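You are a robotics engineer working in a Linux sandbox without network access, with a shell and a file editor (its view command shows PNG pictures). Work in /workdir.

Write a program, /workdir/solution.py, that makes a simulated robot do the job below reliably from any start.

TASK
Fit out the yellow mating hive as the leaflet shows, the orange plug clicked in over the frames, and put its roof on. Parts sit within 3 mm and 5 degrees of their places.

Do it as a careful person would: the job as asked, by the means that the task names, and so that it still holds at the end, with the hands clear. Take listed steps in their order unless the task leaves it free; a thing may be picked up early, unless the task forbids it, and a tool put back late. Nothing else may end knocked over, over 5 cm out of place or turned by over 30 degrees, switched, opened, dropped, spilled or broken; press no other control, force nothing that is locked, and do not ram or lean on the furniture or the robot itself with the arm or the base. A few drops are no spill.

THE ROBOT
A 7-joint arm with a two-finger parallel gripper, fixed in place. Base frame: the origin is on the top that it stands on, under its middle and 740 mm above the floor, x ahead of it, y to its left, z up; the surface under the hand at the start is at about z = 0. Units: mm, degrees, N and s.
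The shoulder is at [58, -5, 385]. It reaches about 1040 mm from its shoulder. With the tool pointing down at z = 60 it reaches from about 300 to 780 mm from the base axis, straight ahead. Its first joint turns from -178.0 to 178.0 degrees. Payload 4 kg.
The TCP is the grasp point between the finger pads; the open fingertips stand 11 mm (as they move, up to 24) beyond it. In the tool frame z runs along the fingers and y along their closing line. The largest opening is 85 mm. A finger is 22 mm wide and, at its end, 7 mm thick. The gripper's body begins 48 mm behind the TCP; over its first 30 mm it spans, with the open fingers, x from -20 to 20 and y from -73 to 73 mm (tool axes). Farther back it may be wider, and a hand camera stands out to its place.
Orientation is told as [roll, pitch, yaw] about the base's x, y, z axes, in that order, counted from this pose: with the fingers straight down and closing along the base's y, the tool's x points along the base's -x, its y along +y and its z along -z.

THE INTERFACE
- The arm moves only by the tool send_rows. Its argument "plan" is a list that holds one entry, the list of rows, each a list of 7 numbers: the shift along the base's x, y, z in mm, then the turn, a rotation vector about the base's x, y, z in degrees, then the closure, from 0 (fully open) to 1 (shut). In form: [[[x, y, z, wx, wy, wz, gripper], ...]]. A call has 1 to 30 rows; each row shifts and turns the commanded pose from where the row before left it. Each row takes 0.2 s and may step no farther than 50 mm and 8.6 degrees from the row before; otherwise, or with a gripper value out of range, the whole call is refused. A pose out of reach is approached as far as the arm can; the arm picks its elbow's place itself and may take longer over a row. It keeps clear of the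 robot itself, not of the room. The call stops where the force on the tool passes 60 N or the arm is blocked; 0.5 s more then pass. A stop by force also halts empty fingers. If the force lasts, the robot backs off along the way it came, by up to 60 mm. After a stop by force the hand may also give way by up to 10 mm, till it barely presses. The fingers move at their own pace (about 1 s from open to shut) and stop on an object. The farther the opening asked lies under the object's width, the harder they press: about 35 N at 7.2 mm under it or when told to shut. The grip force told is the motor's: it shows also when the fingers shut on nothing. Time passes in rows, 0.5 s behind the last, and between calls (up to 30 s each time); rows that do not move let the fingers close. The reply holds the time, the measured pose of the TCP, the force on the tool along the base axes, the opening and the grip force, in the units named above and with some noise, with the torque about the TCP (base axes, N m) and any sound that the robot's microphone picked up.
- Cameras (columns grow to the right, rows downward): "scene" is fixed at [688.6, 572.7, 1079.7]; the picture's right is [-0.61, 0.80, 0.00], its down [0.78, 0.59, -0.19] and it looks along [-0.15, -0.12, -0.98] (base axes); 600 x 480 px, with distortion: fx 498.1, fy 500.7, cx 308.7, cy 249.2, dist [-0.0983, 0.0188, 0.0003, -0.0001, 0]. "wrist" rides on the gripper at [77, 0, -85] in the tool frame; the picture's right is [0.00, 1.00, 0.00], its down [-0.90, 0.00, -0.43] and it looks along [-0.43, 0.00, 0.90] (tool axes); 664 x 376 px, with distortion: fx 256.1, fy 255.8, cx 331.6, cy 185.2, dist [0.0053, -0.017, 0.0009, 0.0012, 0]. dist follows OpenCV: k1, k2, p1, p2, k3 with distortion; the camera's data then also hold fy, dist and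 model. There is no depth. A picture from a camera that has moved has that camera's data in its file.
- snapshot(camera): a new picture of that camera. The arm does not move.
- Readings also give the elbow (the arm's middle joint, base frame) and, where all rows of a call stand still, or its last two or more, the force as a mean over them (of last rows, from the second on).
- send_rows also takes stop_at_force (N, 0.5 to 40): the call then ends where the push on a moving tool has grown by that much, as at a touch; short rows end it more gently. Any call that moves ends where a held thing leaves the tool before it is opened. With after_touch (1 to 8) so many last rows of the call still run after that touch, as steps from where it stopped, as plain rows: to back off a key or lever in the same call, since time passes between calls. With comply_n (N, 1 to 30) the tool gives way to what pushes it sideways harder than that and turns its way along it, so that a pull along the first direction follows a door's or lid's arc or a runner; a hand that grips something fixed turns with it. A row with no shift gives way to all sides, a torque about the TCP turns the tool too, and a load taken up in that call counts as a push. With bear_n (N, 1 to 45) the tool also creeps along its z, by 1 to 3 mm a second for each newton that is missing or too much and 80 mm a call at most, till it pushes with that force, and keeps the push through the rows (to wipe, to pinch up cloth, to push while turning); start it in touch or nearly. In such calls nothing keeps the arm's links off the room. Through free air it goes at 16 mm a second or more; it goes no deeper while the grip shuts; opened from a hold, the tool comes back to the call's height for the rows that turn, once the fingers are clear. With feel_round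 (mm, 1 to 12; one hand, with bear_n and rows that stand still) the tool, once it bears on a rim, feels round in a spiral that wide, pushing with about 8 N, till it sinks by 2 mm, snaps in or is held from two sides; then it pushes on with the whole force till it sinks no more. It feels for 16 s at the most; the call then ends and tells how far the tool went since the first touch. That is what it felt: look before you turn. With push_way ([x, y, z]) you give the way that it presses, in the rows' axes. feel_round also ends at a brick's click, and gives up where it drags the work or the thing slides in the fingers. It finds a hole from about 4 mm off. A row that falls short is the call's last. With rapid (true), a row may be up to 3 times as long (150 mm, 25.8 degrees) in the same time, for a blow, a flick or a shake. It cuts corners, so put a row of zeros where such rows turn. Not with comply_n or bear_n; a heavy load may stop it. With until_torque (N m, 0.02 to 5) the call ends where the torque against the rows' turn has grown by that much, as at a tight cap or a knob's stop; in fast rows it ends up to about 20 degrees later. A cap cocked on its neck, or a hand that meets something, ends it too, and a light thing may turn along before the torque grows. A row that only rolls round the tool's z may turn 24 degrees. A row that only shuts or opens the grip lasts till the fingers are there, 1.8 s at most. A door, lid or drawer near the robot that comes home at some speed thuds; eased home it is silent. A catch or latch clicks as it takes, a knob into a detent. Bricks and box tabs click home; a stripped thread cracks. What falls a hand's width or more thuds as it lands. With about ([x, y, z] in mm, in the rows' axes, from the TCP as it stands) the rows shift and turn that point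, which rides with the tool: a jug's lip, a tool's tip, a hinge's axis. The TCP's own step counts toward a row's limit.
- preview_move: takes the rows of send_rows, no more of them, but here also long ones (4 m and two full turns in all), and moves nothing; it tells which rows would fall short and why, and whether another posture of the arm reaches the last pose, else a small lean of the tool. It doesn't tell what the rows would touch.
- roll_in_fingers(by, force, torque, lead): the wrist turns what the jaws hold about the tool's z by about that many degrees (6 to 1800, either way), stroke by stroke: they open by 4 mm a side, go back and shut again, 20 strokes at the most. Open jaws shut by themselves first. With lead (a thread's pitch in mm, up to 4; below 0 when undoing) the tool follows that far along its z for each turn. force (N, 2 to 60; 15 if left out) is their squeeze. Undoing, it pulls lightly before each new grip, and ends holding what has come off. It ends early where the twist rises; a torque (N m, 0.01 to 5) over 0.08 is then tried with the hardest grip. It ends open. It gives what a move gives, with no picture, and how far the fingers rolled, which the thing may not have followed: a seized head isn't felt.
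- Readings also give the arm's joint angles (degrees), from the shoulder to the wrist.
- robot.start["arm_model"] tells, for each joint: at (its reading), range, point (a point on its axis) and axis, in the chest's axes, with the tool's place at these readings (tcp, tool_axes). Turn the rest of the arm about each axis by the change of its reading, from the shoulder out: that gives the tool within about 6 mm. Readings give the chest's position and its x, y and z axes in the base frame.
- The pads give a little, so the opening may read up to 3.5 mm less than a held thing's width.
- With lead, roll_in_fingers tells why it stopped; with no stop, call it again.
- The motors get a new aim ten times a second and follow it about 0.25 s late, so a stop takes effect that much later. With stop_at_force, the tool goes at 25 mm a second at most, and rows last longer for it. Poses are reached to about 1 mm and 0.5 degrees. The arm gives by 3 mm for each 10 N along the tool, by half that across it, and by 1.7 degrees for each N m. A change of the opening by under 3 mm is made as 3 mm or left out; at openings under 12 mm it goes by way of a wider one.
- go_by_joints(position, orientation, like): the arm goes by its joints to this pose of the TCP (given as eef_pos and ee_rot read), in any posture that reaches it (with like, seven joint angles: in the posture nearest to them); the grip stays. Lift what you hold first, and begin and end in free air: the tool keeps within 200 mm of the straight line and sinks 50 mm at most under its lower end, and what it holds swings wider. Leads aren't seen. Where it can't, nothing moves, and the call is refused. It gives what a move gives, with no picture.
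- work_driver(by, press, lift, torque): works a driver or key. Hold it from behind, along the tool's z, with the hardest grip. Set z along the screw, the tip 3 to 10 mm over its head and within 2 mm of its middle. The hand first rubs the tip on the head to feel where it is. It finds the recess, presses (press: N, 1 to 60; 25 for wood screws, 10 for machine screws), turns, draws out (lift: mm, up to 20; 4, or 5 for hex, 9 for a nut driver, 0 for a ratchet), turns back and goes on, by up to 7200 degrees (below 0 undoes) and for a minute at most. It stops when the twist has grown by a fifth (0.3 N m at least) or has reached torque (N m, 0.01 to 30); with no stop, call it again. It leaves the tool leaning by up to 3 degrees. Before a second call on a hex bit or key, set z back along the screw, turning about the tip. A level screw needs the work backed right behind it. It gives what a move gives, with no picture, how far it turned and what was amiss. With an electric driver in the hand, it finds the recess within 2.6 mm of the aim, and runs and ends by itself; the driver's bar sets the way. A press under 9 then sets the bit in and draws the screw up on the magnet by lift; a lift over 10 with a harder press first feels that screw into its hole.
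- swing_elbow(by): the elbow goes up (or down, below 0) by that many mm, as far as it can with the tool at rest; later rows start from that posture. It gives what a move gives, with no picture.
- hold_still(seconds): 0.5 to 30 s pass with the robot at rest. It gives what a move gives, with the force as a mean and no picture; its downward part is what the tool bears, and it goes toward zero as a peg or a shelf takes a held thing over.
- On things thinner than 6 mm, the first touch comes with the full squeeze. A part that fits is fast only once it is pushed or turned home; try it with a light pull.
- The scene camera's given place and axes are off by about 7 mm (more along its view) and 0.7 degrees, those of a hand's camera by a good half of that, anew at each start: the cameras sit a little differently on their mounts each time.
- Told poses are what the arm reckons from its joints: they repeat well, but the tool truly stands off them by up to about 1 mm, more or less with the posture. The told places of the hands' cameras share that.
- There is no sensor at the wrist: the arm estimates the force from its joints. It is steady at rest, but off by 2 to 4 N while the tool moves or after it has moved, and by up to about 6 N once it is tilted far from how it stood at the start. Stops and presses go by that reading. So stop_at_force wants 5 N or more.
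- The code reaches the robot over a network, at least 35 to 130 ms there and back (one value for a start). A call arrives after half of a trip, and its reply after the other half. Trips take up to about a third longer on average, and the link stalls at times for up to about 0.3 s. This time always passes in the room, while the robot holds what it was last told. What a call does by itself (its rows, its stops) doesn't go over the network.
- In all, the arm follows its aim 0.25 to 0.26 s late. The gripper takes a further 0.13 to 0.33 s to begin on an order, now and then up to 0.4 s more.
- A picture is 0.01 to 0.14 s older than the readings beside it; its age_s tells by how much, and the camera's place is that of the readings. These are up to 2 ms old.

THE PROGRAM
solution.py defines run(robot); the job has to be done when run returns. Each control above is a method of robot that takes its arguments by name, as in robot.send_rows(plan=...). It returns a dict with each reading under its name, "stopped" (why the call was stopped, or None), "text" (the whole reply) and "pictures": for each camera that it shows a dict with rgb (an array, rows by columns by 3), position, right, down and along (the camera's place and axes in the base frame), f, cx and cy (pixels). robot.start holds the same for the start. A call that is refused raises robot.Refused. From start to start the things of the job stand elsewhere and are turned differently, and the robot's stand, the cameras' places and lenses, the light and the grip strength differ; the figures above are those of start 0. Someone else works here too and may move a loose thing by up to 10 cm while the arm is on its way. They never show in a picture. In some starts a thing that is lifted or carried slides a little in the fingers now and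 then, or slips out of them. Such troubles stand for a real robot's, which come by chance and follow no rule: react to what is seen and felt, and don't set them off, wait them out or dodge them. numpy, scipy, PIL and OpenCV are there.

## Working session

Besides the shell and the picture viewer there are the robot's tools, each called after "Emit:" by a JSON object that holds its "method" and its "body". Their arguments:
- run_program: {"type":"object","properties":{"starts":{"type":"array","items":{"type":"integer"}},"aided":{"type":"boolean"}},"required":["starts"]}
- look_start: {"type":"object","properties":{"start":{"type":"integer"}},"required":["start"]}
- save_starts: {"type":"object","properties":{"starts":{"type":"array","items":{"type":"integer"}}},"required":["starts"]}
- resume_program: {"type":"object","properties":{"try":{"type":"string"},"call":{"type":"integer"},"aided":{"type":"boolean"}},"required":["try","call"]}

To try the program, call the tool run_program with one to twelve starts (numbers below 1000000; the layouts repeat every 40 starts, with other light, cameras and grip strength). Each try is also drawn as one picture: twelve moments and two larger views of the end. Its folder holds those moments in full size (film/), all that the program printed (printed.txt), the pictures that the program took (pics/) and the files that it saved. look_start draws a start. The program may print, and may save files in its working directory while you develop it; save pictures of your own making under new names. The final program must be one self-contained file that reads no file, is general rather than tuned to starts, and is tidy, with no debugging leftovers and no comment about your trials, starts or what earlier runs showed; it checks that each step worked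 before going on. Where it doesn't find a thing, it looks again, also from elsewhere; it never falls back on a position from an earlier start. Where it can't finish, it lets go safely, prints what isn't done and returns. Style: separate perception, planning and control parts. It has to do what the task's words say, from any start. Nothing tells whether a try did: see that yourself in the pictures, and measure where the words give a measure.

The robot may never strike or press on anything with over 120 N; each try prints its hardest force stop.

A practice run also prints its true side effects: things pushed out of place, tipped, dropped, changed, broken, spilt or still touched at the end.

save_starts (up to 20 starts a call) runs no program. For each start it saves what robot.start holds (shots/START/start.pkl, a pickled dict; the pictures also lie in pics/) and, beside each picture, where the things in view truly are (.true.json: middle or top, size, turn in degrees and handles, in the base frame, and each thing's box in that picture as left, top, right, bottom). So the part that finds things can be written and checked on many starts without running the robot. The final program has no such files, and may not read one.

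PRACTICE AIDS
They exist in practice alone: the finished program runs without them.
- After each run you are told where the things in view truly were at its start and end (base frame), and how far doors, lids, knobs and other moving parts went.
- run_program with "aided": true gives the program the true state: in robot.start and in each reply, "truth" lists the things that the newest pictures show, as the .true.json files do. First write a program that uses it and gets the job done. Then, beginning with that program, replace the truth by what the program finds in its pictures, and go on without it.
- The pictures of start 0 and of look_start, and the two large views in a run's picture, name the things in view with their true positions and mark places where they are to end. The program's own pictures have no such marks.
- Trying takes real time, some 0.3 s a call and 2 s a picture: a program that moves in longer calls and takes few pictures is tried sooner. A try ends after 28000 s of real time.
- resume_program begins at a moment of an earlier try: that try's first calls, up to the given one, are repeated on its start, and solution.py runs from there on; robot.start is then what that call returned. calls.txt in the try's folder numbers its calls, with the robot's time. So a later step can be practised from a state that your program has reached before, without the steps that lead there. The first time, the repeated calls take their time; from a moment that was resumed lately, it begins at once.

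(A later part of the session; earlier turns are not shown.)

```bash
cd /workdir/dev; cat p1_geometry.py p2_models.py
```

```text
import collections
import contextlib
import functools
import itertools
import re
import warnings

import cv2
import numpy as np
from scipy.ndimage import gaussian_filter
from scipy.optimize import least_squares
from scipy.spatial.distance import cdist
from scipy.spatial.transform import Rotation

# =============================================================================
# Geometry: poses are 4 x 4 matrices, lengths are mm, angles are degrees
# =============================================================================

UP = np.array([0.0, 0.0, 1.0])


def shift(x=0.0, y=0.0, z=0.0):
    pose = np.eye(4)
    pose[:3, 3] = x, y, z
    return pose


def turn(x=0.0, y=0.0, z=0.0):
    """The turn by a rotation vector."""
    pose = np.eye(4)
    pose[:3, :3] = Rotation.from_rotvec([x, y, z], degrees=True).as_matrix()
    return pose


def inverse(pose):
    result = np.eye(4)
    result[:3, :3] = pose[:3, :3].T
    result[:3, 3] = -pose[:3, :3].T @ pose[:3, 3]
    return result


def carry(pose, points):
    return np.asarray(points, float) @ pose[:3, :3].T + pose[:3, 3]


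def rotvec(matrix):
    return Rotation.from_matrix(matrix[..., :3, :3]).as_rotvec(degrees=True)


def unit(vectors):
    return vectors / np.maximum(np.linalg.norm(vectors, axis=-1, keepdims=True), 1e-9)


def heading(vector):
    return np.degrees(np.arctan2(vector[1], vector[0]))


def apart(a, b):
    """Distance and angle between two poses."""
    return np.linalg.norm(a[:3, 3] - b[:3, 3]), np.linalg.norm(rotvec(inverse(a) @ b))


def within(a, b, distance, angle):
    return bool(np.less(apart(a, b), (distance, angle)).all())


def raised(pose, height, way=UP):
    return shift(*height * way) @ pose


def upright(pose):
    """The pose stood on the table."""
    return shift(*pose[:2, 3]) @ turn(z=heading(pose[:2, 0]))


def turned_about(pose, point, **rotation):
    """The pose turned about a point, in the outer axes."""
    return shift(*point) @ turn(**rotation) @ shift(*-np.asarray(point)) @ pose


def nudged(pose, step):
    """The pose shifted by step[:3] and turned by step[3:] about its own origin, in the outer axes."""
    result = turn(*step[3:]) @ pose
    result[:3, 3] = pose[:3, 3] + step[:3]
    return result


def difference(pose, origin):
    """The step that nudges origin to pose."""
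    return np.r_[pose[:3, 3] - origin[:3, 3], rotvec(pose[:3, :3] @ origin[:3, :3].T)]


def between(a, b, count):
    """Evenly spaced poses after a, up to b."""
    step = difference(b, a)
    return [nudged(a, step * (i + 1) / count) for i in range(count)]


def line(a, b, stride=40.0):
    """Poses on the straight way from a to b, no farther apart than a row may go."""
    distance, angle = apart(a, b)
    return between(a, b, int(max(distance / stride, angle / (stride / 5.5))) + 1)


def through(poses, stride=40.0):
    return [pose for a, b in zip(poses, poses[1:]) for pose in line(a, b, stride)]


TOOL_DOWN = turn(y=180)


def pose_of_reading(reading):
    pose = shift(*reading["eef_pos"])
    pose[:3, :3] = Rotation.from_euler("xyz", reading["ee_rot"], degrees=True).as_matrix()
    return pose @ TOOL_DOWN


def angles_of_pose(pose):
    with warnings.catch_warnings():
        warnings.simplefilter("ignore")
        return Rotation.from_matrix((pose @ TOOL_DOWN)[:3, :3]).as_euler("xyz", degrees=True)


# =============================================================================
# Models: the parts of the kit and the robot's hand, as boxes and round rods
# =============================================================================

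MATERIALS = ["yellow", "pine", "liner", "brown", "comb", "white", "red", "blue", "orange", "wax",
             "ply", "tin", "green", "hole", "paper", "mesh", "robot"]
YELLOW, PINE, LINER, BROWN, COMB, WHITE, RED, BLUE, ORANGE, WAX, PLY, TIN, GREEN, HOLE, PAPER, MESH, ROBOT = range(17)
BACKGROUND = -1
CORNERS = np.array(list(itertools.product((0, 1), repeat=3)))
BOX_EDGES = [(a, b) for a in range(8) for b in range(a) if np.abs(CORNERS[a] - CORNERS[b]).sum() == 1]


class Shape:
    """Boxes are (x0, x1, y0, y1, z0, z1, material); rods, along z, are (x, y, radius, z0, z1, material)."""

    def __init__(self, boxes=(), rods=()):
        self.boxes, self.rods = list(boxes), list(rods)
        bounds = self.boxes + [(x - r, x + r, y - r, y + r, z0, z1, m) for x, y, r, z0, z1, m in self.rods]
        bounds = np.array(bounds, float)
        self.low = np.minimum(bounds[:, 0:6:2], bounds[:, 1:6:2])
        self.high = np.maximum(bounds[:, 0:6:2], bounds[:, 1:6:2])
        self.material = bounds[:, 6].astype(int)
        self.centre = (self.low.min(0) + self.high.max(0)) / 2
        self.half = self.high.max(0) - self.centre
        self.radius = np.linalg.norm(self.half)
        count = len(self.boxes)
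        corners = np.where(CORNERS, self.high[:count, None], self.low[:count, None])
        self.edges = corners[:, BOX_EDGES].reshape(-1, 2, 3)
        self.skins = {}

    def cast(self, origin, rays):
        """Distance, material and face number of what each unit ray meets first."""
        count, rows = len(self.boxes), np.arange(len(rays))
        slope = 1 / np.where(np.abs(rays) < 1e-9, 1e-9, rays)
        low, high = self.low - origin, self.high - origin
        enter = np.full((len(rays), len(low)), -np.inf)
        leave, side = -enter, np.zeros(enter.shape, int)
        for axis in range(3):
            a, b = low[:, axis] * slope[:, axis, None], high[:, axis] * slope[:, axis, None]
            near, leave = np.minimum(a, b), np.minimum(leave, np.maximum(a, b))
            side[near > enter] = axis
            enter = np.maximum(enter, near)
        for i, (x, y, radius, *_) in enumerate(self.rods, count):
            offset = origin[:2] - (x, y)
            a, b = np.sum(rays[:, :2] ** 2, 1) + 1e-12, rays[:, :2] @ offset
            square = b * b - a * (offset @ offset - radius ** 2)
            root = np.sqrt(np.maximum(square, 0))
            side[(-b - root) / a > enter[:, i] - 1e-6, i] = 0
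            enter[:, i] = np.where(square > 0, np.maximum(enter[:, i], (-b - root) / a), np.inf)
            leave[:, i] = np.minimum(leave[:, i], (-b + root) / a)
        enter[(enter > leave) | (enter < 0)] = np.inf
        first = enter.argmin(1)
        axis = side[rows, first]
        level = np.where(rays[rows, axis] > 0, self.low[first, axis], self.high[first, axis])
        return enter[rows, first], self.material[first], np.round(level * 4).astype(int) * 3 + axis

    def distance(self, points):
        """Distance of each point from the shape, below 0 inside it."""
        gap = np.maximum(self.low - points[:, None], points[:, None] - self.high)
        for i, (x, y, radius, *_) in enumerate(self.rods, len(self.boxes)):
            gap[:, i, 0], gap[:, i, 1] = np.hypot(points[:, 0] - x, points[:, 1] - y) - radius, -radius
        return (np.linalg.norm(np.maximum(gap, 0), axis=2) + np.minimum(gap.max(2), 0)).min(1)

    def skin(self, spacing):
        """Points spread over the surface."""
        if spacing not in self.skins:
            points = []
            for low, high in zip(self.low[:len(self.boxes)], self.high):
                axes = [np.linspace(a, b, int(np.ceil((b - a) / spacing)) + 1) for a, b in zip(low, high)]
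                points.append(np.stack(np.meshgrid(*axes), -1).reshape(-1, 3))
            for x, y, radius, z0, z1, _ in self.rods:
                angle = np.linspace(0, 2 * np.pi, max(12, int(6.3 * radius / spacing)), endpoint=False)
                for z in np.linspace(z0, z1, int(np.ceil((z1 - z0) / spacing)) + 1):
                    points.append(np.c_[x + radius * np.cos(angle), y + radius * np.sin(angle), 0 * angle + z])
            points = np.unique(np.vstack(points).round(2), axis=0)
            self.skins[spacing] = points[self.distance(points) > -0.1]
        return self.skins[spacing]

    def boxes_at(self, pose):
        """The boxes at a pose whose axes lie nearly along the outer ones."""
        square = shift(*pose[:3, 3])
        square[:3, :3] = np.round(pose[:3, :3])
        corners = np.stack([carry(square, self.low), carry(square, self.high)], -1).reshape(-1, 6)
        return [(*corner, box[6]) for corner, box in zip(corners, self.boxes)]


def clearance(points, bodies, enough, table=True):
    """The least distance from the points to the bodies and the table, counted up to `enough`."""
    least = min(points[:, 2].min(), enough) if table else enough
    low, high = points.min(0), points.max(0)
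    for shape, pose in bodies:
        centre = carry(pose, shape.centre)
        if np.linalg.norm(centre - np.clip(centre, low, high)) < shape.radius + least:
            local = carry(inverse(pose), points)
            local = local[np.all(np.abs(local - shape.centre) < shape.half + max(least, 0), axis=1)]
            if len(local):
                least = min(least, shape.distance(local).min())
    return least


def both_sides(axis, *box):
    """A box and its mirror image across the plane normal to an axis."""
    twin = list(box)
    twin[2 * axis:2 * axis + 2] = -box[2 * axis + 1], -box[2 * axis]
    return [box, tuple(twin)]


# The hive stands on z = 0. Its frames hang at the -x end and its entrance is in the -y wall.
FLOOR, NOTCH, LEDGE, RIM, GUIDE_TOP = 12.0, 96.3, 106.8, 114.0, 52.0
FRAME_X, EXCLUDER_X, FEEDER_X, GATE_X, HOLE_X = (-85.5, -51.7, -17.9, 15.9), 41.8, 78.0, -51.8, -68.5


def hive_shape():
    boxes = [(-121, 121, -74, 74, 0, FLOOR, LINER), (GATE_X - 40, GATE_X + 40, -104, -74, 0, FLOOR, LINER)]
    boxes += both_sides(1, -121, 121, 69, 74, FLOOR, RIM, YELLOW)
    boxes += both_sides(0, 116.4, 121, -69, 69, FLOOR, RIM, YELLOW)
    boxes += both_sides(0, 105, 116.4, -69, 69, FLOOR, LEDGE, LINER)
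    boxes += both_sides(1, -105, 105, 58, 69, FLOOR, NOTCH, LINER)
    cuts = [-105] + [x + s * 8 for x in FRAME_X for s in (-1, 1)] + [EXCLUDER_X - 5, EXCLUDER_X + 5, 105]
    for x0, x1 in zip(cuts[::2], cuts[1::2]):
        boxes += both_sides(1, x0, x1, 58, 69, NOTCH, LEDGE, LINER)
    boxes += both_sides(1, 47, 51, 50, 58, FLOOR, NOTCH, LINER)
    for s in (-1, 1):
        boxes += [(GATE_X + s * 26.5, GATE_X + s * 34.5, -78.5, -74, FLOOR, GUIDE_TOP, LINER),
                  (GATE_X + s * 20, GATE_X + s * 34.5, -82.5, -78.5, FLOOR, GUIDE_TOP, LINER)]
    return Shape(boxes)


HIVE = hive_shape()
SHADOW = Shape([(-105, 105, -58, 58, FLOOR, NOTCH - 3, HOLE)])  # where it is too dark to see once parts hang there

# Frames and the excluder have their origin in the middle of the top bar's upper face.
FRAME = Shape([(-7, 7, -67, 67, -10, 0, PINE), (-5, 5, -54, 54, -86, -80, PINE), (-2, 2, -48, 48, -80, -10, COMB)]
              + both_sides(1, -5, 5, 48, 54, -80, -10, PINE))
EXCLUDER = Shape([(-4, 4, -67, 67, -10, 0, WHITE), (-2, 2, -57, 57, -94.5, -88, WHITE)]
                 + both_sides(1, -2, 2, 50, 57, -88, -10, WHITE) + [(-1, 1, -50, 50, -88, -10, MESH)])

# The rack's origin is between its second and third slot.
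RACK_FRAMES = [shift(x, 0, 94) for x in (-60, -20, 20, 60)]
RACK_EXCLUDER = shift(98, 0, 102.5)
RACK = Shape([(-80, 152, -50, 50, 0, 8, BROWN)]
             + [(x + s * gap, x + s * (gap + 4.5), -30, 30, 8, 30, BROWN) for s in (-1, 1)
                for x, gap in ((-60, 6), (-20, 6), (20, 6), (60, 6), (98, 3), (133, 2.5))])

# The gate's origin is at the foot of its back; its lug points to -y.
GATE = Shape([(-25, 25, -3, 0, 7, 80, RED), (-13, 13, -19, -3, 62, 80, RED)]
             + both_sides(0, 15.5, 25, -3, 0, 0, 7, RED) + both_sides(0, 3.5, 8.5, -3, 0, 0, 7, RED))
FEEDER = Shape([(-22, 22, -53, 53, 0, 3, BLUE), (-22, 22, -6, 6, 76, 90, BLUE)]
               + both_sides(0, 22, 25, -56, 56, 0, 90, BLUE) + both_sides(1, -22, 22, 53, 56, 0, 90, BLUE))

# The plug's origin is under its head.
PLUG = Shape(rods=[(0, 0, 13.8, 0.1, 15.8, ORANGE), (0, 0, 9.3, -5.8, 0.1, ORANGE),
                   (0, 0, 5.3, -16, -5.8, WAX), (0, 0, 3.9, -19, -16, WAX)])
REST = Shape(rods=[(0, 0, 23, 0, 24, BROWN), (0, 0, 10.5, 23, 24.05, HOLE)])
BOARD = Shape([(-114, 114, -67, 67, 0, 6, PLY), (-6, 6, -37.7, 37.7, 6, 24, BROWN)],
              [(HOLE_X, 0, 10.3, 5, 6.05, HOLE)])
ROOF = Shape([(-130.1, 130.1, -83.1, 83.1, 38.5, 40, TIN), (-44.8, 44.8, -8.9, 8.9, 40, 62, BROWN)]
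             + both_sides(0, 124, 130, -83, 83, 0, 38.5, GREEN) + both_sides(1, -124, 124, 77, 83, 0, 38.5, GREEN))

# The leaflet leans back from its foot.
LEAFLET = Shape([(-210, 210, 0, 3, 10, 307, PAPER), (-200, 200, 1, 3, 0, 10, ROBOT)])
LEAFLET_LEAN = turn(x=-31.3)

# The robot's own foot, plate, column and pole, in the base frame, and the wall behind the bench.
STAND = Shape([(-93, 123, -143, 215, 62, 103, ROBOT)], [(0, 0, 115, 0, 62, ROBOT), (60, 0, 50, 103, 430, ROBOT)])
POLE = Shape(rods=[(-60, 165, 30, 103, 1200, ROBOT)])
WALL = Shape([(100, 1500, -300, -110, 0, 1500, ROBOT)])


def fingertip(width):
    """How far the fingertips stand beyond the TCP at this opening."""
    return np.sqrt(57.5 ** 2 - (width / 2 - 5.7) ** 2) - 33.0


@functools.lru_cache(None)
def finger_shape(width):
    y, z = width / 2, fingertip(width)
    boxes = []
    for box in ((-11, 11, y, y + 7.8, z - 10, z), (-11, 11, y, y + 9.5, z - 20, z - 10),
                (-11, 11, y, y + 12, z - 30, z - 20), (-12, 12, y, y + 16, z - 38, z - 30),
                (-14, 14, y, y + 31, z - 58, z - 38), (-19.5, 19.5, y - 2, y + 14, z - 58, z - 39)):
        boxes += both_sides(1, *box, ROBOT)
    return Shape(boxes)


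@functools.lru_cache(None)
def knuckle_shape(width):
    span, z = max(width / 2 + 31, 48), fingertip(width) - 58
    return Shape([(-20, 20, -span, span, -62, z, ROBOT), (-20, 20, -max(span, 64), max(span, 64), -100, -62, ROBOT)])


@functools.lru_cache(None)
def palm_shape(width):
    fittings = [(36, 70, -6, 6, -128, -94, ROBOT), (64, 101, -15, 15, -121, -80, ROBOT),
                (-64, -36, -18, 18, -128, -82, ROBOT), (38, 80, -47, 47, -172, -138, ROBOT)]
    return Shape(knuckle_shape(width).boxes + fittings, [(0, 0, 39, -140, -78, ROBOT), (0, 0, 47, -200, -140, ROBOT)])


# A place to pinch across a thing's "x", "y" or "z". The hand may slide sideways, tilt about the closing line,
# and come twisted about the thing's z, so that the closing fingers turn the thing.
Handle = collections.namedtuple("Handle", "point closing width slides tilts twists",
                                defaults=[(0,), range(-70, 71, 5), (0,)])
ALL_ROUND = range(0, 360, 15)


class Thing:
    """A rigid body whose pose is known in the base frame, or relative to the thing that carries it.

    `marks` are the materials by which it is spotted, `rests` the ways in which it can lie on the table,
    `period` is the turn about its z that leaves it the same, and `handles` tell where it is best pinched.
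    The `spares` are handles by which it can be got out of an awkward place.
    """

    def __init__(self, name, shape, marks=(), rests=(np.eye(4),), period=360, handles=(), spares=()):
        self.name, self.shape, self.marks, self.period = name, shape, marks, period
        self.handles, self.spares = tuple(handles), tuple(spares)
        self.rests = [shift(z=-carry(rest, shape.skin(6))[:, 2].min()) @ rest for rest in rests]
        self.twins = [np.eye(4)] + [turn(z=180)] * (period == 180)
        self.carrier, self.local = None, None
        self.seat = None  # its slot in its carrier
        self.sure = False  # whether a close picture has shown it where it is
        self.last = None  # where it was before it was lost
        self.astray = False  # whether it has ever been lost
        self.hints = []  # poses near which it may have come to lie

    @property
    def known(self):
        return self.local is not None and (self.carrier is None or self.carrier.known)

    @property
    def pose(self):
        return self.local if self.carrier is None else self.carrier.pose @ self.local

    @pose.setter
    def pose(self, pose):
        self.local, self.last = pose if self.carrier is None else inverse(self.carrier.pose) @ pose, None

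    @property
    def centre(self):
        return carry(self.pose, self.shape.centre)

    def ride(self, carrier, seat=None):
        pose = self.pose
        self.carrier, self.seat = carrier, seat
        self.pose = pose

    def rides(self, other):
        return self.carrier is not None and (self.carrier is other or self.carrier.rides(other))

    def lose(self):
        self.hints, self.astray = self.hints[-3:] + [self.pose], True
        self.last, self.carrier, self.local, self.seat, self.sure = self.pose, None, None, None, False

    def doubt(self):
        """Note that the thing is not where it was thought to be; one that was not on the table may be anywhere."""
        self.sure = False
        if self.known and (self.carrier is not None or self.levelled(self.pose) is None):
            self.lose()

    def offset(self, a, b):
        """Distance of the middle and angle between two poses of the thing, up to its symmetry."""
        distance = np.linalg.norm(carry(a, self.shape.centre) - carry(b, self.shape.centre))
        if self.period == 0:
            return distance, np.degrees(np.arccos(min(a[:3, 2] @ b[:3, 2], 1)))
        return distance, min(apart(a @ twin, b)[1] for twin in self.twins)

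    def levelled(self, pose):
        """The nearest pose in which the thing rests on the table, or None if this one is far from any."""
        middle = carry(pose, self.shape.centre)
        for rest, twin in itertools.product(self.rests, self.twins):
            up, height = (rest @ twin)[2, :3], carry(rest, self.shape.centre)[2]
            if self.period == 0:
                up = np.r_[unit(pose[2, :2]) * np.hypot(*up[:2]), up[2]]
            tilt = np.degrees(np.cross(pose[:3, :3] @ up, UP))
            if up @ pose[2, :3] > 0.998 and abs(middle[2] - height) < 3:
                return nudged(pose @ shift(*self.shape.centre), np.r_[0, 0, height - middle[2], tilt]) @ shift(
                    *-self.shape.centre)
        return None
```

```bash
cd /workdir/dev; cat p3_vision.py
```

```text
# =============================================================================
# Perception: pictures, outlines of the models in them, search and fitting
# =============================================================================

WRIST_MOUNT = shift(76.9, 0.0, -84.1) @ turn(-19.99, -19.95, 88.38)
SWELL = 0.6  # px by which blur and bevels may move a whole silhouette in or out

# Per material: hue and its spread (degrees), least and most saturation, least and most brightness.
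# Brightness counts from the table's for coloured materials, and from that of the surroundings for grey ones.
COLOURS = {
    YELLOW: (46, 8, 0.34, 1.0, 0.4, 9), PINE: (36, 9, 0.18, 0.48, 0.6, 9), LINER: (29, 8, 0.26, 0.62, 0.15, 1.6),
    BROWN: (23, 7, 0.22, 0.62, 0.2, 1.6), COMB: (39, 11, 0.42, 1.0, 0.2, 9), WHITE: (0, 999, 0.0, 0.16, 1.1, 9),
    RED: (0, 12, 0.27, 1.0, 0.3, 9), BLUE: (215, 14, 0.33, 1.0, 0.1, 9), ORANGE: (25, 8, 0.5, 1.0, 0.7, 9),
    WAX: (41, 9, 0.33, 0.8, 0.7, 9), PLY: (39, 10, 0.15, 0.44, 0.98, 9), TIN: (0, 999, 0.0, 0.2, 1.04, 9),
    GREEN: (150, 35, 0.1, 1.0, 0.0, 0.8), HOLE: (0, 999, 0.0, 1.0, 0.0, 0.85), PAPER: (0, 999, 0.0, 0.15, 1.1, 9),
}

# Shades are counted in steps of redness, blueness, brightness (as logarithms) and grain.
SHADES, SHADE_STEP, SHADE_ZERO = (36, 30, 12, 5), np.array([0.04, 0.08, 0.22, 0.077]), np.array([14, 20, 12, 0])


def ramp(value, width):
    return np.clip(0.5 + value / width, 0, 1)


def lookup(image, uv, interpolation=cv2.INTER_LINEAR):
    """Image values at an array of pixel positions with at least two leading axes."""
    flat = uv.reshape(len(uv), -1, 2).astype(np.float32)
    values = cv2.remap(image, flat, None, interpolation, borderMode=cv2.BORDER_REPLICATE)
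    return values.reshape(uv.shape[:-1] + image.shape[2:])


def likeness_to(material, hue, saturation, brightness):
    """How well colours suit a material, from 0 to 1."""
    own, spread, pale, vivid, dark, bright = COLOURS[material]
    return (ramp(spread - np.abs((hue - own + 180) % 360 - 180), 8) * ramp(saturation - pale + 0.1 * (pale == 0), 0.1)
            * ramp(vivid - saturation + 0.1 * (vivid == 1), 0.1) * ramp(brightness - dark, 0.2)
            * ramp(bright - brightness, 0.3)).astype(np.float32)


class Camera:
    """What is known of the error in a camera's told pose, and of the colours that it gives the materials."""

    def __init__(self, sigma):
        self.sigma, self.greys = np.array(sigma, float), []
        self.palette = np.zeros((len(MATERIALS) + 1,) + SHADES, np.float32)
        self.reset()

    def reset(self):
        self.error, self.correction, self.calibrated = np.zeros(6), np.eye(4), False

    def correct(self):
        self.correction = shift(*self.error[:3]) @ turn(*self.error[3:])

    @property
    def grey(self):
        """The colour of the table."""
        return np.median(self.greys, axis=0) if self.greys else np.full(3, 0.45)

    def balanced(self, rgb):
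        """Hue, saturation and brightness of an image, less the camera's cast; the table's brightness is 1."""
        gain = (self.grey.mean() / self.grey * [0.97, 1.0, 1.02]) ** 0.7
        hue, saturation, value = cv2.split(cv2.cvtColor((rgb * gain).astype(np.float32), cv2.COLOR_RGB2HSV))
        return hue, saturation, value / np.float32(self.grey.max())

    def odds(self):
        """Log frequencies of each material's shades: loose ones for a part in new light, and strict ones."""
        counts = self.palette / (self.palette.sum((1, 2, 3, 4), keepdims=True) + 1e-9)
        near, far = (gaussian_filter(counts, spread, mode="nearest").reshape(len(counts), -1)
                     for spread in ((0, 0.7, 0.7, 1.3, 0.6), (0, 1.8, 1.5, 3.5, 0.8)))
        red, blue, green, _ = ((np.indices(SHADES).reshape(4, -1).T + 0.5 - SHADE_ZERO) * SHADE_STEP).T
        colours = self.balanced(np.maximum(np.exp(np.dstack([red + green, green, blue + green])) - 0.02, 0))
        loose = 0.3 * near + 0.3 * far
        for material in set(COLOURS) - {WHITE, TIN, PAPER, HOLE}:
            likeness = likeness_to(material, *colours)[0]
            loose[material] += 0.4 * likeness / likeness.sum()
        return np.log(loose + 1e-5), np.log(0.9 * near + 0.1 * far + 2e-5)


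class View:
    """One picture. `robot` lists the robot's bodies as (shape, pose); `tool` is given for the wrist camera."""

    def __init__(self, picture, camera, robot, tool=None):
        self.camera, self.robot, self.tool = camera, robot, tool
        self.told = shift(*picture["position"])
        self.told[:3, :3] = Rotation.from_matrix(np.c_[picture["right"], picture["down"], picture["along"]]).as_matrix()
        if tool is not None:
            self.told = tool @ WRIST_MOUNT
        self.focal = np.array([picture["f"], picture.get("fy", picture["f"])])
        self.middle = np.array([picture["cx"], picture["cy"]])
        self.dist = np.array(picture.get("dist", np.zeros(5)), float)
        rgb = np.asarray(picture["rgb"], np.float32) / 255
        self.size = np.array(rgb.shape[1::-1])
        self.light = rgb ** 2
        smooth = cv2.GaussianBlur(rgb, (0, 0), 0.7)
        _, saturation, value = cv2.split(cv2.cvtColor(smooth, cv2.COLOR_RGB2HSV))
        grey = (saturation < 0.22) & (value > 0.2)
        if grey.sum() > 500:
            camera.greys.append(np.median(smooth[grey], axis=0))
        self.level, self.hsv, self.maps = float(camera.grey.max()), camera.balanced(smooth), {}

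    @property
    def pose(self):
        return self.told @ self.camera.correction

    def distort(self, xy):
        k1, k2, p1, p2, k3 = self.dist
        x, y = xy[..., 0], xy[..., 1]
        r = np.minimum(x * x + y * y, 3.0)
        scale = 1 + r * (k1 + r * (k2 + r * k3))
        return np.stack([x * scale + 2 * p1 * x * y + p2 * (r + 2 * x * x),
                         y * scale + 2 * p2 * x * y + p1 * (r + 2 * y * y)], -1)

    def project(self, points):
        local = carry(inverse(self.pose), points)
        return self.distort(local[..., :2] / np.maximum(local[..., 2:], 1.0)) * self.focal + self.middle

    def rays(self, uv):
        seen = (uv - self.middle) / self.focal
        xy = seen.copy()
        for _ in range(8):
            xy += seen - self.distort(xy)
        return unit(np.concatenate([xy, np.ones_like(xy[..., :1])], -1)) @ self.pose[:3, :3].T

    def on_level(self, uv, z):
        """Where the rays of these pixels meet a horizontal plane."""
        origin, rays = self.pose[:3, 3], self.rays(np.asarray(uv, float))
        return origin + rays * (z - origin[2]) / np.minimum(rays[..., 2:], -1e-3)

    def shows(self, uv, border=4):
        return np.all((uv > border) & (uv < self.size - 1 - border), -1)

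    def scale(self, point):
        """Pixels per mm at a point."""
        return self.focal[0] / max(carry(inverse(self.pose), point)[2], 40.0)

    def likeness(self, material):
        """How well each pixel's colour suits a material, from 0 to 1."""
        if material not in self.maps:
            hue, saturation, brightness = self.hsv
            if material in (WHITE, TIN, PAPER):
                brightness = brightness / (cv2.blur(cv2.blur(brightness, (71, 71)), (71, 71)) + 1e-3)
            self.maps[material] = likeness_to(material, hue, saturation, brightness)
        return self.maps[material]

    def suits(self, materials, uv):
        """The likeness of each row of pixel positions to that row's material."""
        result = np.zeros(uv.shape[:-1], np.float32)
        for material in set(materials.tolist()) & set(COLOURS):
            rows = materials == material
            result[rows] = lookup(self.likeness(material), uv[rows])
        return result

    def cast(self, bodies, rays):
        """Distance, material, face and body number of what each ray meets first."""
        origin, count = self.pose[:3, 3], len(rays)
        depth, material = np.full(count, np.inf), np.full(count, BACKGROUND)
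        face, body = np.zeros(count, int), np.full(count, -1)
        for number, (shape, pose) in enumerate(bodies):
            towards = carry(pose, shape.centre) - origin
            near = np.flatnonzero(towards @ towards - (rays @ towards) ** 2 < shape.radius ** 2)
            if len(near):
                hit = shape.cast(carry(inverse(pose), origin), rays[near] @ pose[:3, :3])
                first = hit[0] < depth[near]
                rows = near[first]
                depth[rows], material[rows], face[rows], body[rows] = hit[0][first], hit[1][first], hit[2][first], number
        return depth, material, face, body


class Outline:
    """Points on the visible edges of a shape, with the materials expected on the two sides of each."""

    def __init__(self, view, shape, pose, others, spacing=5.0, gap=1.3):
        eye = view.pose[:3, 3]
        points, along = self.edge_points(shape, carry(inverse(pose), eye), spacing / view.scale(carry(pose, shape.centre)))
        world = carry(pose, points)
        uv = view.project(world)
        tangent = view.project(world + 0.2 * along @ pose[:3, :3].T) - uv
        keep = view.shows(uv) & (np.linalg.norm(tangent, axis=1) > 0.02)
        depth = np.linalg.norm(world - eye, axis=1)
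        keep[keep] = view.cast([(shape, pose)], unit(world[keep] - eye))[0] > depth[keep] - 0.3
        points, uv, depth, normal = points[keep], uv[keep], depth[keep], unit(tangent[keep])[:, ::-1] * (1, -1)
        offsets = np.array([-gap, gap, -2.4 * gap, 2.4 * gap])
        rays = view.rays(uv[:, None] + offsets[:, None] * normal[:, None]).reshape(-1, 3)
        far, material, face, body = (a.reshape(-1, 4) for a in view.cast([(shape, pose)] + others, rays))
        mine = body == 0
        edge = (material[:, 0] != material[:, 1]) | (face[:, 0] != face[:, 1]) | (body[:, 0] != body[:, 1])
        edge &= mine[:, :2].any(1) & ~(mine & (material >= MESH))[:, :2].any(1)
        hidden = ((body > 0) & (far < depth[:, None] - 0.5)).any(1)
        # Of points that crowd together on the same edge in the picture, one is enough.
        cells = np.c_[uv // (0.7 * spacing), np.round(normal * np.where(mine[:, :1], 1, -1)),
                      material[:, 0] != material[:, 1], edge, hidden]
        edge &= np.isin(np.arange(len(uv)), np.unique(cells @ 9.0 ** np.array([9, 5, 4, 3, 2, 1, 0]), True)[1])
        keep = edge & ~hidden
        self.hidden = (edge & hidden).sum()
        flip = ~mine[keep, 0]
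        self.points, self.uv, self.scale = points[keep], uv[keep], view.focal[0] / depth[keep]
        self.normal = np.where(flip[:, None], -normal[keep], normal[keep])
        self.inner = np.where(flip, material[keep, 1], material[keep, 0])
        self.outer = np.where(flip, material[keep, 0], material[keep, 1])
        self.clean = ((face[:, :2] == face[:, 2:]) & (material[:, :2] == material[:, 2:])).all(1)[keep]
        self.border, self.silhouette = self.inner != self.outer, ~mine[keep, :2].all(1)

    @staticmethod
    def edge_points(shape, eye, step):
        lines, points, along = [shape.edges], [], []
        for x, y, radius, z0, z1, material in shape.rods:
            angle = np.linspace(0, 2 * np.pi, max(12, int(8 * radius / step)), endpoint=False)
            for z in (z1,) if material == HOLE else (z0, z1):
                points.append(np.c_[x + radius * np.cos(angle), y + radius * np.sin(angle), 0 * angle + z])
                along.append(np.c_[-np.sin(angle), np.cos(angle), 0 * angle])
            away = np.hypot(eye[0] - x, eye[1] - y)
            if away > radius and material != HOLE:
                for a in np.arctan2(eye[1] - y, eye[0] - x) + np.array([-1, 1]) * np.arccos(radius / away):
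                    lines.append([[(x + radius * np.cos(a), y + radius * np.sin(a), z) for z in (z0, z1)]])
        lines = np.concatenate(lines)
        span = lines[:, 1] - lines[:, 0]
        counts = np.round(np.linalg.norm(span, axis=1) / step + 0.1).astype(int)
        line = np.repeat(np.arange(len(lines)), counts)
        part = (np.arange(len(line)) - np.repeat(np.cumsum(counts) - counts, counts) + 0.5) / counts[line]
        return np.vstack(points + [lines[line, 0] + part[:, None] * span[line]]), np.vstack(along + [unit(span[line])])

    def match(self, view, reach):
        """The offset along each normal to the best picture edge within reach (px), and that edge's merit."""
        steps = np.arange(-reach - 2.5, reach + 2.6, 0.5)
        uv = self.uv[:, None] + steps[:, None] * self.normal[:, None]
        across = self.normal[:, None, ::-1] * (1, -1)
        profile = sum(lookup(view.light, uv + k * across, cv2.INTER_CUBIC) for k in (-1.2, 0, 1.2)) / 3
        slope = np.linalg.norm(profile[:, 5:-3] - profile[:, 3:-5], axis=2)
        before = np.linalg.norm(profile[:, 4:-4] - profile[:, 2:-6], axis=2)
        after = np.linalg.norm(profile[:, 6:-2] - profile[:, 4:-4], axis=2)
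        strength = np.minimum(slope / (profile[:, 4:-4].mean(2) + 0.15 * view.level ** 2) / 0.3, 1.5)
        own, other = view.suits(self.inner, uv), view.suits(self.outer, uv)
        colour = np.where(self.border[:, None], own[:, :-8] * (1 - 0.6 * own[:, 8:]) + 0.3 * other[:, 8:],
                          0.7 * np.minimum(own[:, :-8], own[:, 8:]))
        merit = (slope >= before) * (slope > after) * strength * (0.15 + colour)
        best = (merit * np.exp(-(steps[4:-4] / (reach + 0.5)) ** 2)).argmax(1)
        a, b, c, merit = (values[np.arange(len(best)), best] for values in (before, slope, after, merit))
        return steps[4:-4][best] + np.clip(0.25 * (a - c) / (a - 2 * b + c - 1e-9), -0.3, 0.3), merit


def agreement(view, shape, pose, others):
    """The share of a shape's border that the picture bears out, and how many points of that border show."""
    outline = Outline(view, shape, pose, others, spacing=2.5)
    count = int(outline.border.sum())
    if count < 6:
        return 0.0, 0
    tolerance = np.maximum(0.55 * outline.scale, 1.1 if view.tool is None or view.camera.calibrated else 2.2)
    offset, merit = outline.match(view, round(min(tolerance.max() + 0.9, 3)))
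    if outline.silhouette.sum() > 40:
        offset -= outline.silhouette * np.clip(np.median(offset[outline.silhouette]), -SWELL, SWELL)
    good = ramp(merit - 0.25, 0.25) * ramp(tolerance - np.abs(offset), 0.8)
    return good[outline.border].sum() / (count + 6), count


def uncovered(view, shape, pose, material):
    """How many pixels have the colour of a material though the shape would not show there."""
    rows, columns = np.nonzero(cv2.erode(view.likeness(material), np.ones((3, 3)))[::2, ::2] > 0.5)
    return 4 * np.isinf(view.cast([(shape, pose)], view.rays(2.0 * np.c_[columns, rows]))[0]).sum()


def search(view, shape, poses, others, span, gap=3.0, axes=((1, 0, 0), (0, 1, 0))):
    """Slide each pose by up to `span` along two axes; the best (score, pose) of each, best first."""
    results, axes = [], np.array(axes, float)
    for pose in poses:
        scale = view.scale(carry(pose, shape.centre))
        spacing = np.clip(shape.radius * scale / 14, 2.5, 12)
        outline = Outline(view, shape, pose, others, spacing, gap)
        rows = np.flatnonzero(outline.border)
        if len(rows) < 8:
            continue
        count = int(min(span * scale / (0.7 * gap), 20)) + 1
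        grid = np.stack(np.meshgrid(*[np.linspace(-span, span, 2 * count + 1)] * 2), -1).reshape(-1, 2)
        world = carry(pose, outline.points[rows])
        motion = np.stack([view.project(world + axis) - outline.uv[rows] for axis in axes], 1)
        uv = outline.uv[rows, None] + grid @ motion
        inside, outside = (uv + side * gap * outline.normal[rows, None] for side in (-1, 1))
        inner, outer = outline.inner[rows], outline.outer[rows]
        score = view.suits(inner, inside) - 0.7 * view.suits(inner, outside)
        known = np.isin(outer, list(COLOURS))[:, None]
        score = np.where(known, (score + view.suits(outer, outside) - 0.7 * view.suits(outer, inside)) / 2, score)
        score = (score * view.shows(uv, 0)).sum(0) / (len(rows) + 0.3 * outline.hidden + 4)
        results.append((score.max(), shift(*(grid[score.argmax()] @ axes)) @ pose))
    return sorted(results, key=lambda result: -result[0])


class Unknown:
    """A pose to be fitted: it may leave `start` by steps of size `sigma` along and about the axes of `pivot`."""

    def __init__(self, shape, start, pivot, sigma, others):
        self.shape, self.start, self.pivot, self.others = shape, start, pivot, others
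        self.sigma, self.error = np.array(sigma, float), np.zeros(6)

    @property
    def pose(self):
        return self.pivot @ shift(*self.error[:3]) @ turn(*self.error[3:]) @ inverse(self.pivot) @ self.start


def fit(views, unknowns, reaches=(4, 3, 2, 1.5, 1.5), calibrate=False):
    """Move the unknown poses, and with `calibrate` the cameras too, until model edges lie on picture edges."""
    blocks = [(unknown.error, unknown.sigma) for unknown in unknowns]
    cameras = list({view.camera: 0 for view in views if calibrate})
    blocks += [(camera.error, camera.sigma) for camera in cameras]
    column = {id(error): 6 * i for i, (error, _) in enumerate(blocks)}
    pairs = list(itertools.product(views, unknowns))
    prior = np.concatenate([sigma for _, sigma in blocks] + [np.full(len(pairs), SWELL)]) ** -2.0
    for reach in reaches:
        jacobians, offsets, weights = [], [], []
        for number, (view, unknown) in enumerate(pairs):
            outline = Outline(view, unknown.shape, unknown.pose, unknown.others + view.robot,
                              np.clip(unknown.shape.radius * view.scale(unknown.pose[:3, 3]) / 20, 2.5, 6))
            if len(outline.uv) < 6:
                continue
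            offset, merit = outline.match(view, reach)
            world = carry(unknown.pose, outline.points)
            pull = np.stack([np.sum((view.project(world + 0.1 * axis) - outline.uv) * outline.normal, 1) / 0.1
                             for axis in np.eye(3)], 1)
            jacobian = np.zeros((len(world), len(prior)))
            jacobian[:, 6 * len(blocks) + number] = outline.silhouette
            pivot = unknown.pivot @ shift(*unknown.error[:3])
            for error, frame, sign in ((unknown.error, pivot, 1), (view.camera.error, view.pose, -1)):
                if id(error) in column:
                    moment = np.radians(np.cross(world - frame[:3, 3], pull))
                    start = column[id(error)]
                    jacobian[:, start:start + 6] = sign * np.hstack([pull @ frame[:3, :3], moment @ frame[:3, :3]])
            jacobians.append(jacobian)
            offsets.append(offset)
            weights.append(np.minimum(merit / 0.4, 1) ** 2 * np.where(outline.clean, 1.0, 0.3))
        if not jacobians:
            return
        jacobian, offset, weight = np.vstack(jacobians), np.concatenate(offsets), np.concatenate(weights)
        state, step = np.concatenate([error for error, _ in blocks] + [np.zeros(len(pairs))]), np.zeros(len(prior))
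        for tolerance in reach * np.array([0.8, 0.5, 0.35, 0.3]):
            weighted = jacobian.T * (2 * weight / (1 + ((offset - jacobian @ step) / tolerance) ** 2) ** 2)
            step = np.linalg.solve(weighted @ jacobian + np.diag(prior), weighted @ offset - prior * state)
        for i, (error, _) in enumerate(blocks):
            error += step[6 * i:6 * i + 6]
        for camera in cameras:
            camera.correct()



def reconcile(views, sightings, unknown):
    """Find the cameras' errors and the one pose that explain the poses in which a shape seems to stand."""
    cameras = list(dict.fromkeys(view.camera for view in views))
    points, sigma = unknown.shape.skin(40), np.array([owner.sigma for owner in [unknown] + cameras])
    seen = [view.project(carry(pose, points)) for view, pose in zip(views, sightings)]

    def residuals(scaled):
        for owner, error in zip([unknown] + cameras, scaled.reshape(-1, 6) * sigma):
            owner.error[:] = error
        for camera in cameras:
            camera.correct()
        misses = [(view.project(carry(unknown.pose, points)) - uv)[view.shows(uv)] for view, uv in zip(views, seen)]
        return np.r_[np.vstack(misses).ravel() / 2, scaled]
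    residuals(least_squares(residuals, np.zeros(sigma.size), loss="soft_l1").x)


# =============================================================================
# Perception: the search for a part that has fallen and may lie in any pose
# =============================================================================

class Chart:
    """A picture without its distortion, at half its size, beside what the known bodies would show there."""

    def __init__(self, view, bodies):
        self.view, self.eye, self.size = view, view.pose[:3, 3], view.size // 2
        self.lens = np.c_[np.diag(np.r_[view.focal / 2, 0])[:, :2], np.r_[view.middle / 2, 1]] @ inverse(view.pose)[:3]
        pixels = np.dstack(np.meshgrid(*[np.arange(size) for size in self.size], [1.0]))
        rays = pixels.reshape(-1, 3) @ np.linalg.inv(self.lens[:, :3]).T
        depth, material, _, _ = view.cast(bodies + view.robot, unit(rays))
        self.depth, self.material = (depth / np.linalg.norm(rays, axis=1)).astype(np.float32), material
        rgb = np.sqrt(view.light) + 0.02
        red, green, blue = np.log(cv2.split(cv2.GaussianBlur(rgb, (0, 0), 0.9)))
        grain = cv2.blur(np.abs(np.log(rgb[..., 1]) - cv2.GaussianBlur(green, (0, 0), 1.2)), (5, 5))
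        traits = np.dstack([red - green, blue - green, green, np.sqrt(np.abs(grain))])
        uv = view.project(self.eye + 100 * rays).reshape(*self.size[::-1], 2)
        steps = lookup(traits, uv).reshape(-1, 4) / SHADE_STEP + SHADE_ZERO
        self.shade = np.ravel_multi_index(steps.astype(int).T, SHADES, mode="clip")
        self.clues = None

    def learn(self, but=()):
        """Add the picture's colours to those that the camera knows for each material."""
        plan, kernel = self.material.reshape(self.size[::-1]).astype(np.float32), np.ones((3, 3))
        plain = (cv2.erode(plan, kernel) == cv2.dilate(plan, kernel)).ravel()
        palette = self.view.camera.palette.reshape(len(MATERIALS) + 1, -1)
        for material in np.setdiff1d(self.material[plain], but).astype(int):
            shades = self.shade[plain & (self.material == material)]
            palette[material] += np.bincount(shades, minlength=palette.shape[1]) / np.sqrt(len(shades))

    def weigh(self, odds):
        """For each material, how much better each pixel suits it than what is expected there, from -1 to 1."""
        sought, expected = odds
        self.clues = np.clip((sought[:, self.shade] - expected[self.material, self.shade]) / 2.5, -1, 1)
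        return self

    def read(self, clues, materials, seen):
        """The clues at points in the lens's coordinates, 0 for those that do not show."""
        column, row, depth = seen[..., 0, :], seen[..., 1, :], np.maximum(seen[..., 2, :], 1)
        column, row = (column / depth + 0.5).astype(np.int32), (row / depth + 0.5).astype(np.int32)
        inside = (column > 0) & (column < self.size[0]) & (row > 0) & (row < self.size[1]) & (depth > 60)
        pixel = (row * self.size[0] + column) * inside
        return clues.take(materials * len(self.depth) + pixel) * (inside & (depth < self.depth[pixel] + 2))


FLIPS = [turn(x=180), turn(y=180), turn(z=180), turn(x=90), turn(x=-90)]
SIGHTS = Rotation.random(300, random_state=0).apply(UP)


@functools.lru_cache(None)
def aspects(shape):
    """For each direction of sight: points spread over what shows of a shape, their materials, and that area."""
    points, materials, areas = [], [], []
    rank = np.arange(2500)
    disc = shape.radius * np.sqrt(rank / len(rank))[:, None] * np.c_[np.cos(2.39996 * rank), np.sin(2.39996 * rank)]
    for sight in SIGHTS:
        rays = unit(disc @ np.linalg.svd([sight])[2][1:] - 1000 * sight)
        depth, material, _ = shape.cast(shape.centre + 1000 * sight, rays)
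        hits = np.flatnonzero(np.isfinite(depth))
        picks = np.random.default_rng(0).choice(hits, 240, replace=len(hits) < 240)
        points.append(np.c_[1000 * sight + depth[picks, None] * rays[picks], np.ones(len(picks))].T)
        materials.append(material[picks])
        areas.append(len(hits))
    return np.array(points, np.float32), np.array(materials), np.array(areas) / max(areas)


class Quest:
    """Searches a box of space for the poses of a shape that best explain what is new in several charts."""

    CELL = 4.0

    def __init__(self, charts, shape, bodies, centre, span):
        self.charts, self.shape, self.random = charts, shape, np.random.default_rng(0)
        self.low, self.centre, self.span = np.r_[centre - span - shape.radius, -10], centre, span
        self.solid = np.zeros(((np.r_[centre + span + shape.radius, 260] - self.low) // self.CELL).astype(int), bool)
        self.solid[:, :, :2] = True
        for other, pose in bodies:
            for low, high in zip(other.low[:len(other.boxes)] + 1.8, other.high - 1.7):
                inner = np.stack(np.meshgrid(*map(np.arange, low, high, [3.0] * 3)), -1).reshape(-1, 3)
                self.solid.flat[self.cells(carry(pose, inner))] = True
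        self.skin = self.random.permutation(shape.skin(6))[:120] - shape.centre

    def cells(self, points):
        steps = np.moveaxis((points - self.low) / self.CELL, -1, 0).astype(int)
        return np.ravel_multi_index(steps, self.solid.shape, mode="clip")

    def rate(self, poses, count=240):
        """Scores for poses of the shape's middle, from that many points in each chart."""
        points, materials, areas = aspects(self.shape)
        turns, middles = poses[:, :3, :3], poses[:, :3, 3]
        skin = self.skin[:count] @ turns.transpose(0, 2, 1) + middles[:, None]
        scores = -2.0 * self.solid.take(self.cells(skin)).mean(1)
        for chart in self.charts:
            sight = (np.einsum("nij,ni->nj", turns, chart.eye - middles) @ SIGHTS.T).argmax(1)
            seen = (chart.lens @ poses).astype(np.float32) @ points[sight, :, :count]
            clues = chart.read(chart.clues, materials[sight, :count], seen)
            nearness = (260 / np.maximum(seen[:, 2].mean(1), 150)) ** 2
            scores += clues.mean(1) * areas[sight] * nearness / len(self.charts)
        return scores

    def sites(self, count):
        """Places for the shape's middle, drawn by how much the pictures speak for them."""
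        steps = np.arange(-self.span, self.span, 8.0)
        sites = np.stack(np.meshgrid(self.centre[0] + steps, self.centre[1] + steps, np.arange(4, 180, 8.0), [1.0]))
        sites, support = sites.reshape(4, -1), 0
        for chart in self.charts:
            clues = chart.clues[np.unique(self.shape.material)].max(0).reshape(chart.size[::-1])
            size = 0.12 * self.shape.radius * chart.view.scale(np.r_[self.centre, 50])
            support = support + chart.read(cv2.GaussianBlur(clues, (0, 0), size), 0, chart.lens @ sites)
        weight = np.maximum(support, 1e-3).astype(float) ** 4
        return sites[:3, self.random.choice(len(weight), count, p=weight / weight.sum())].T

    def climb(self, poses, size, count):
        """Each pose, or a better one at about this angle (radians) from it; the best first, without repeats."""
        tries = np.repeat(poses[:, None], 30, axis=1)
        steps = self.random.normal(0, size, (len(tries), 30, 6)) * np.linspace(0, 1, 30)[:, None] ** 0.5
        turns = Rotation.from_rotvec(steps[..., 3:].reshape(-1, 3)).as_matrix().reshape(-1, 30, 3, 3)
        tries[..., :3, :3] = turns @ tries[..., :3, :3]
        tries[..., :3, 3] += 0.5 * self.shape.radius * steps[..., :3]
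        scores = self.rate(tries.reshape(-1, 4, 4), count).reshape(-1, 30)
        order = np.argsort(-scores.max(1))
        poses = tries[order, scores.argmax(1)[order]]
        traits = (poses[:, :3] / (1, 1, 1, 0.5 * self.shape.radius)).reshape(len(poses), -1)
        return poses[~np.tril(cdist(traits, traits) < 0.35, -1).any(1)]

    def best(self, hints):
        """The best poses that climbs from the hints and from many chance poses arrive at."""
        poses = np.tile(np.eye(4), (30000, 1, 1))
        poses[:, :3, :3] = Rotation.random(len(poses), random_state=0).as_matrix()
        poses[:, :3, 3] = self.sites(len(poses))
        poses = poses[np.argsort(-self.rate(poses, 40))]
        for keep, size, count in ((800, 0.3, 40), (600, 0.2, 40), (400, 0.15, 60), (200, 0.1, 60)):
            poses = self.climb(poses[:keep], size, count)
        flipped = [pose @ flip for pose in poses[:20] for flip in FLIPS]
        poses = np.array([hint @ shift(*self.shape.centre) for hint in hints] + flipped + list(poses[:80]))
        for size, count in ((0.12, 80), (0.08, 80), (0.05, 120), (0.03, 240), (0.02, 240)):
            poses = self.climb(poses, size, count)[:round(1000 * size) + 20]
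        return poses @ shift(*-self.shape.centre)
```

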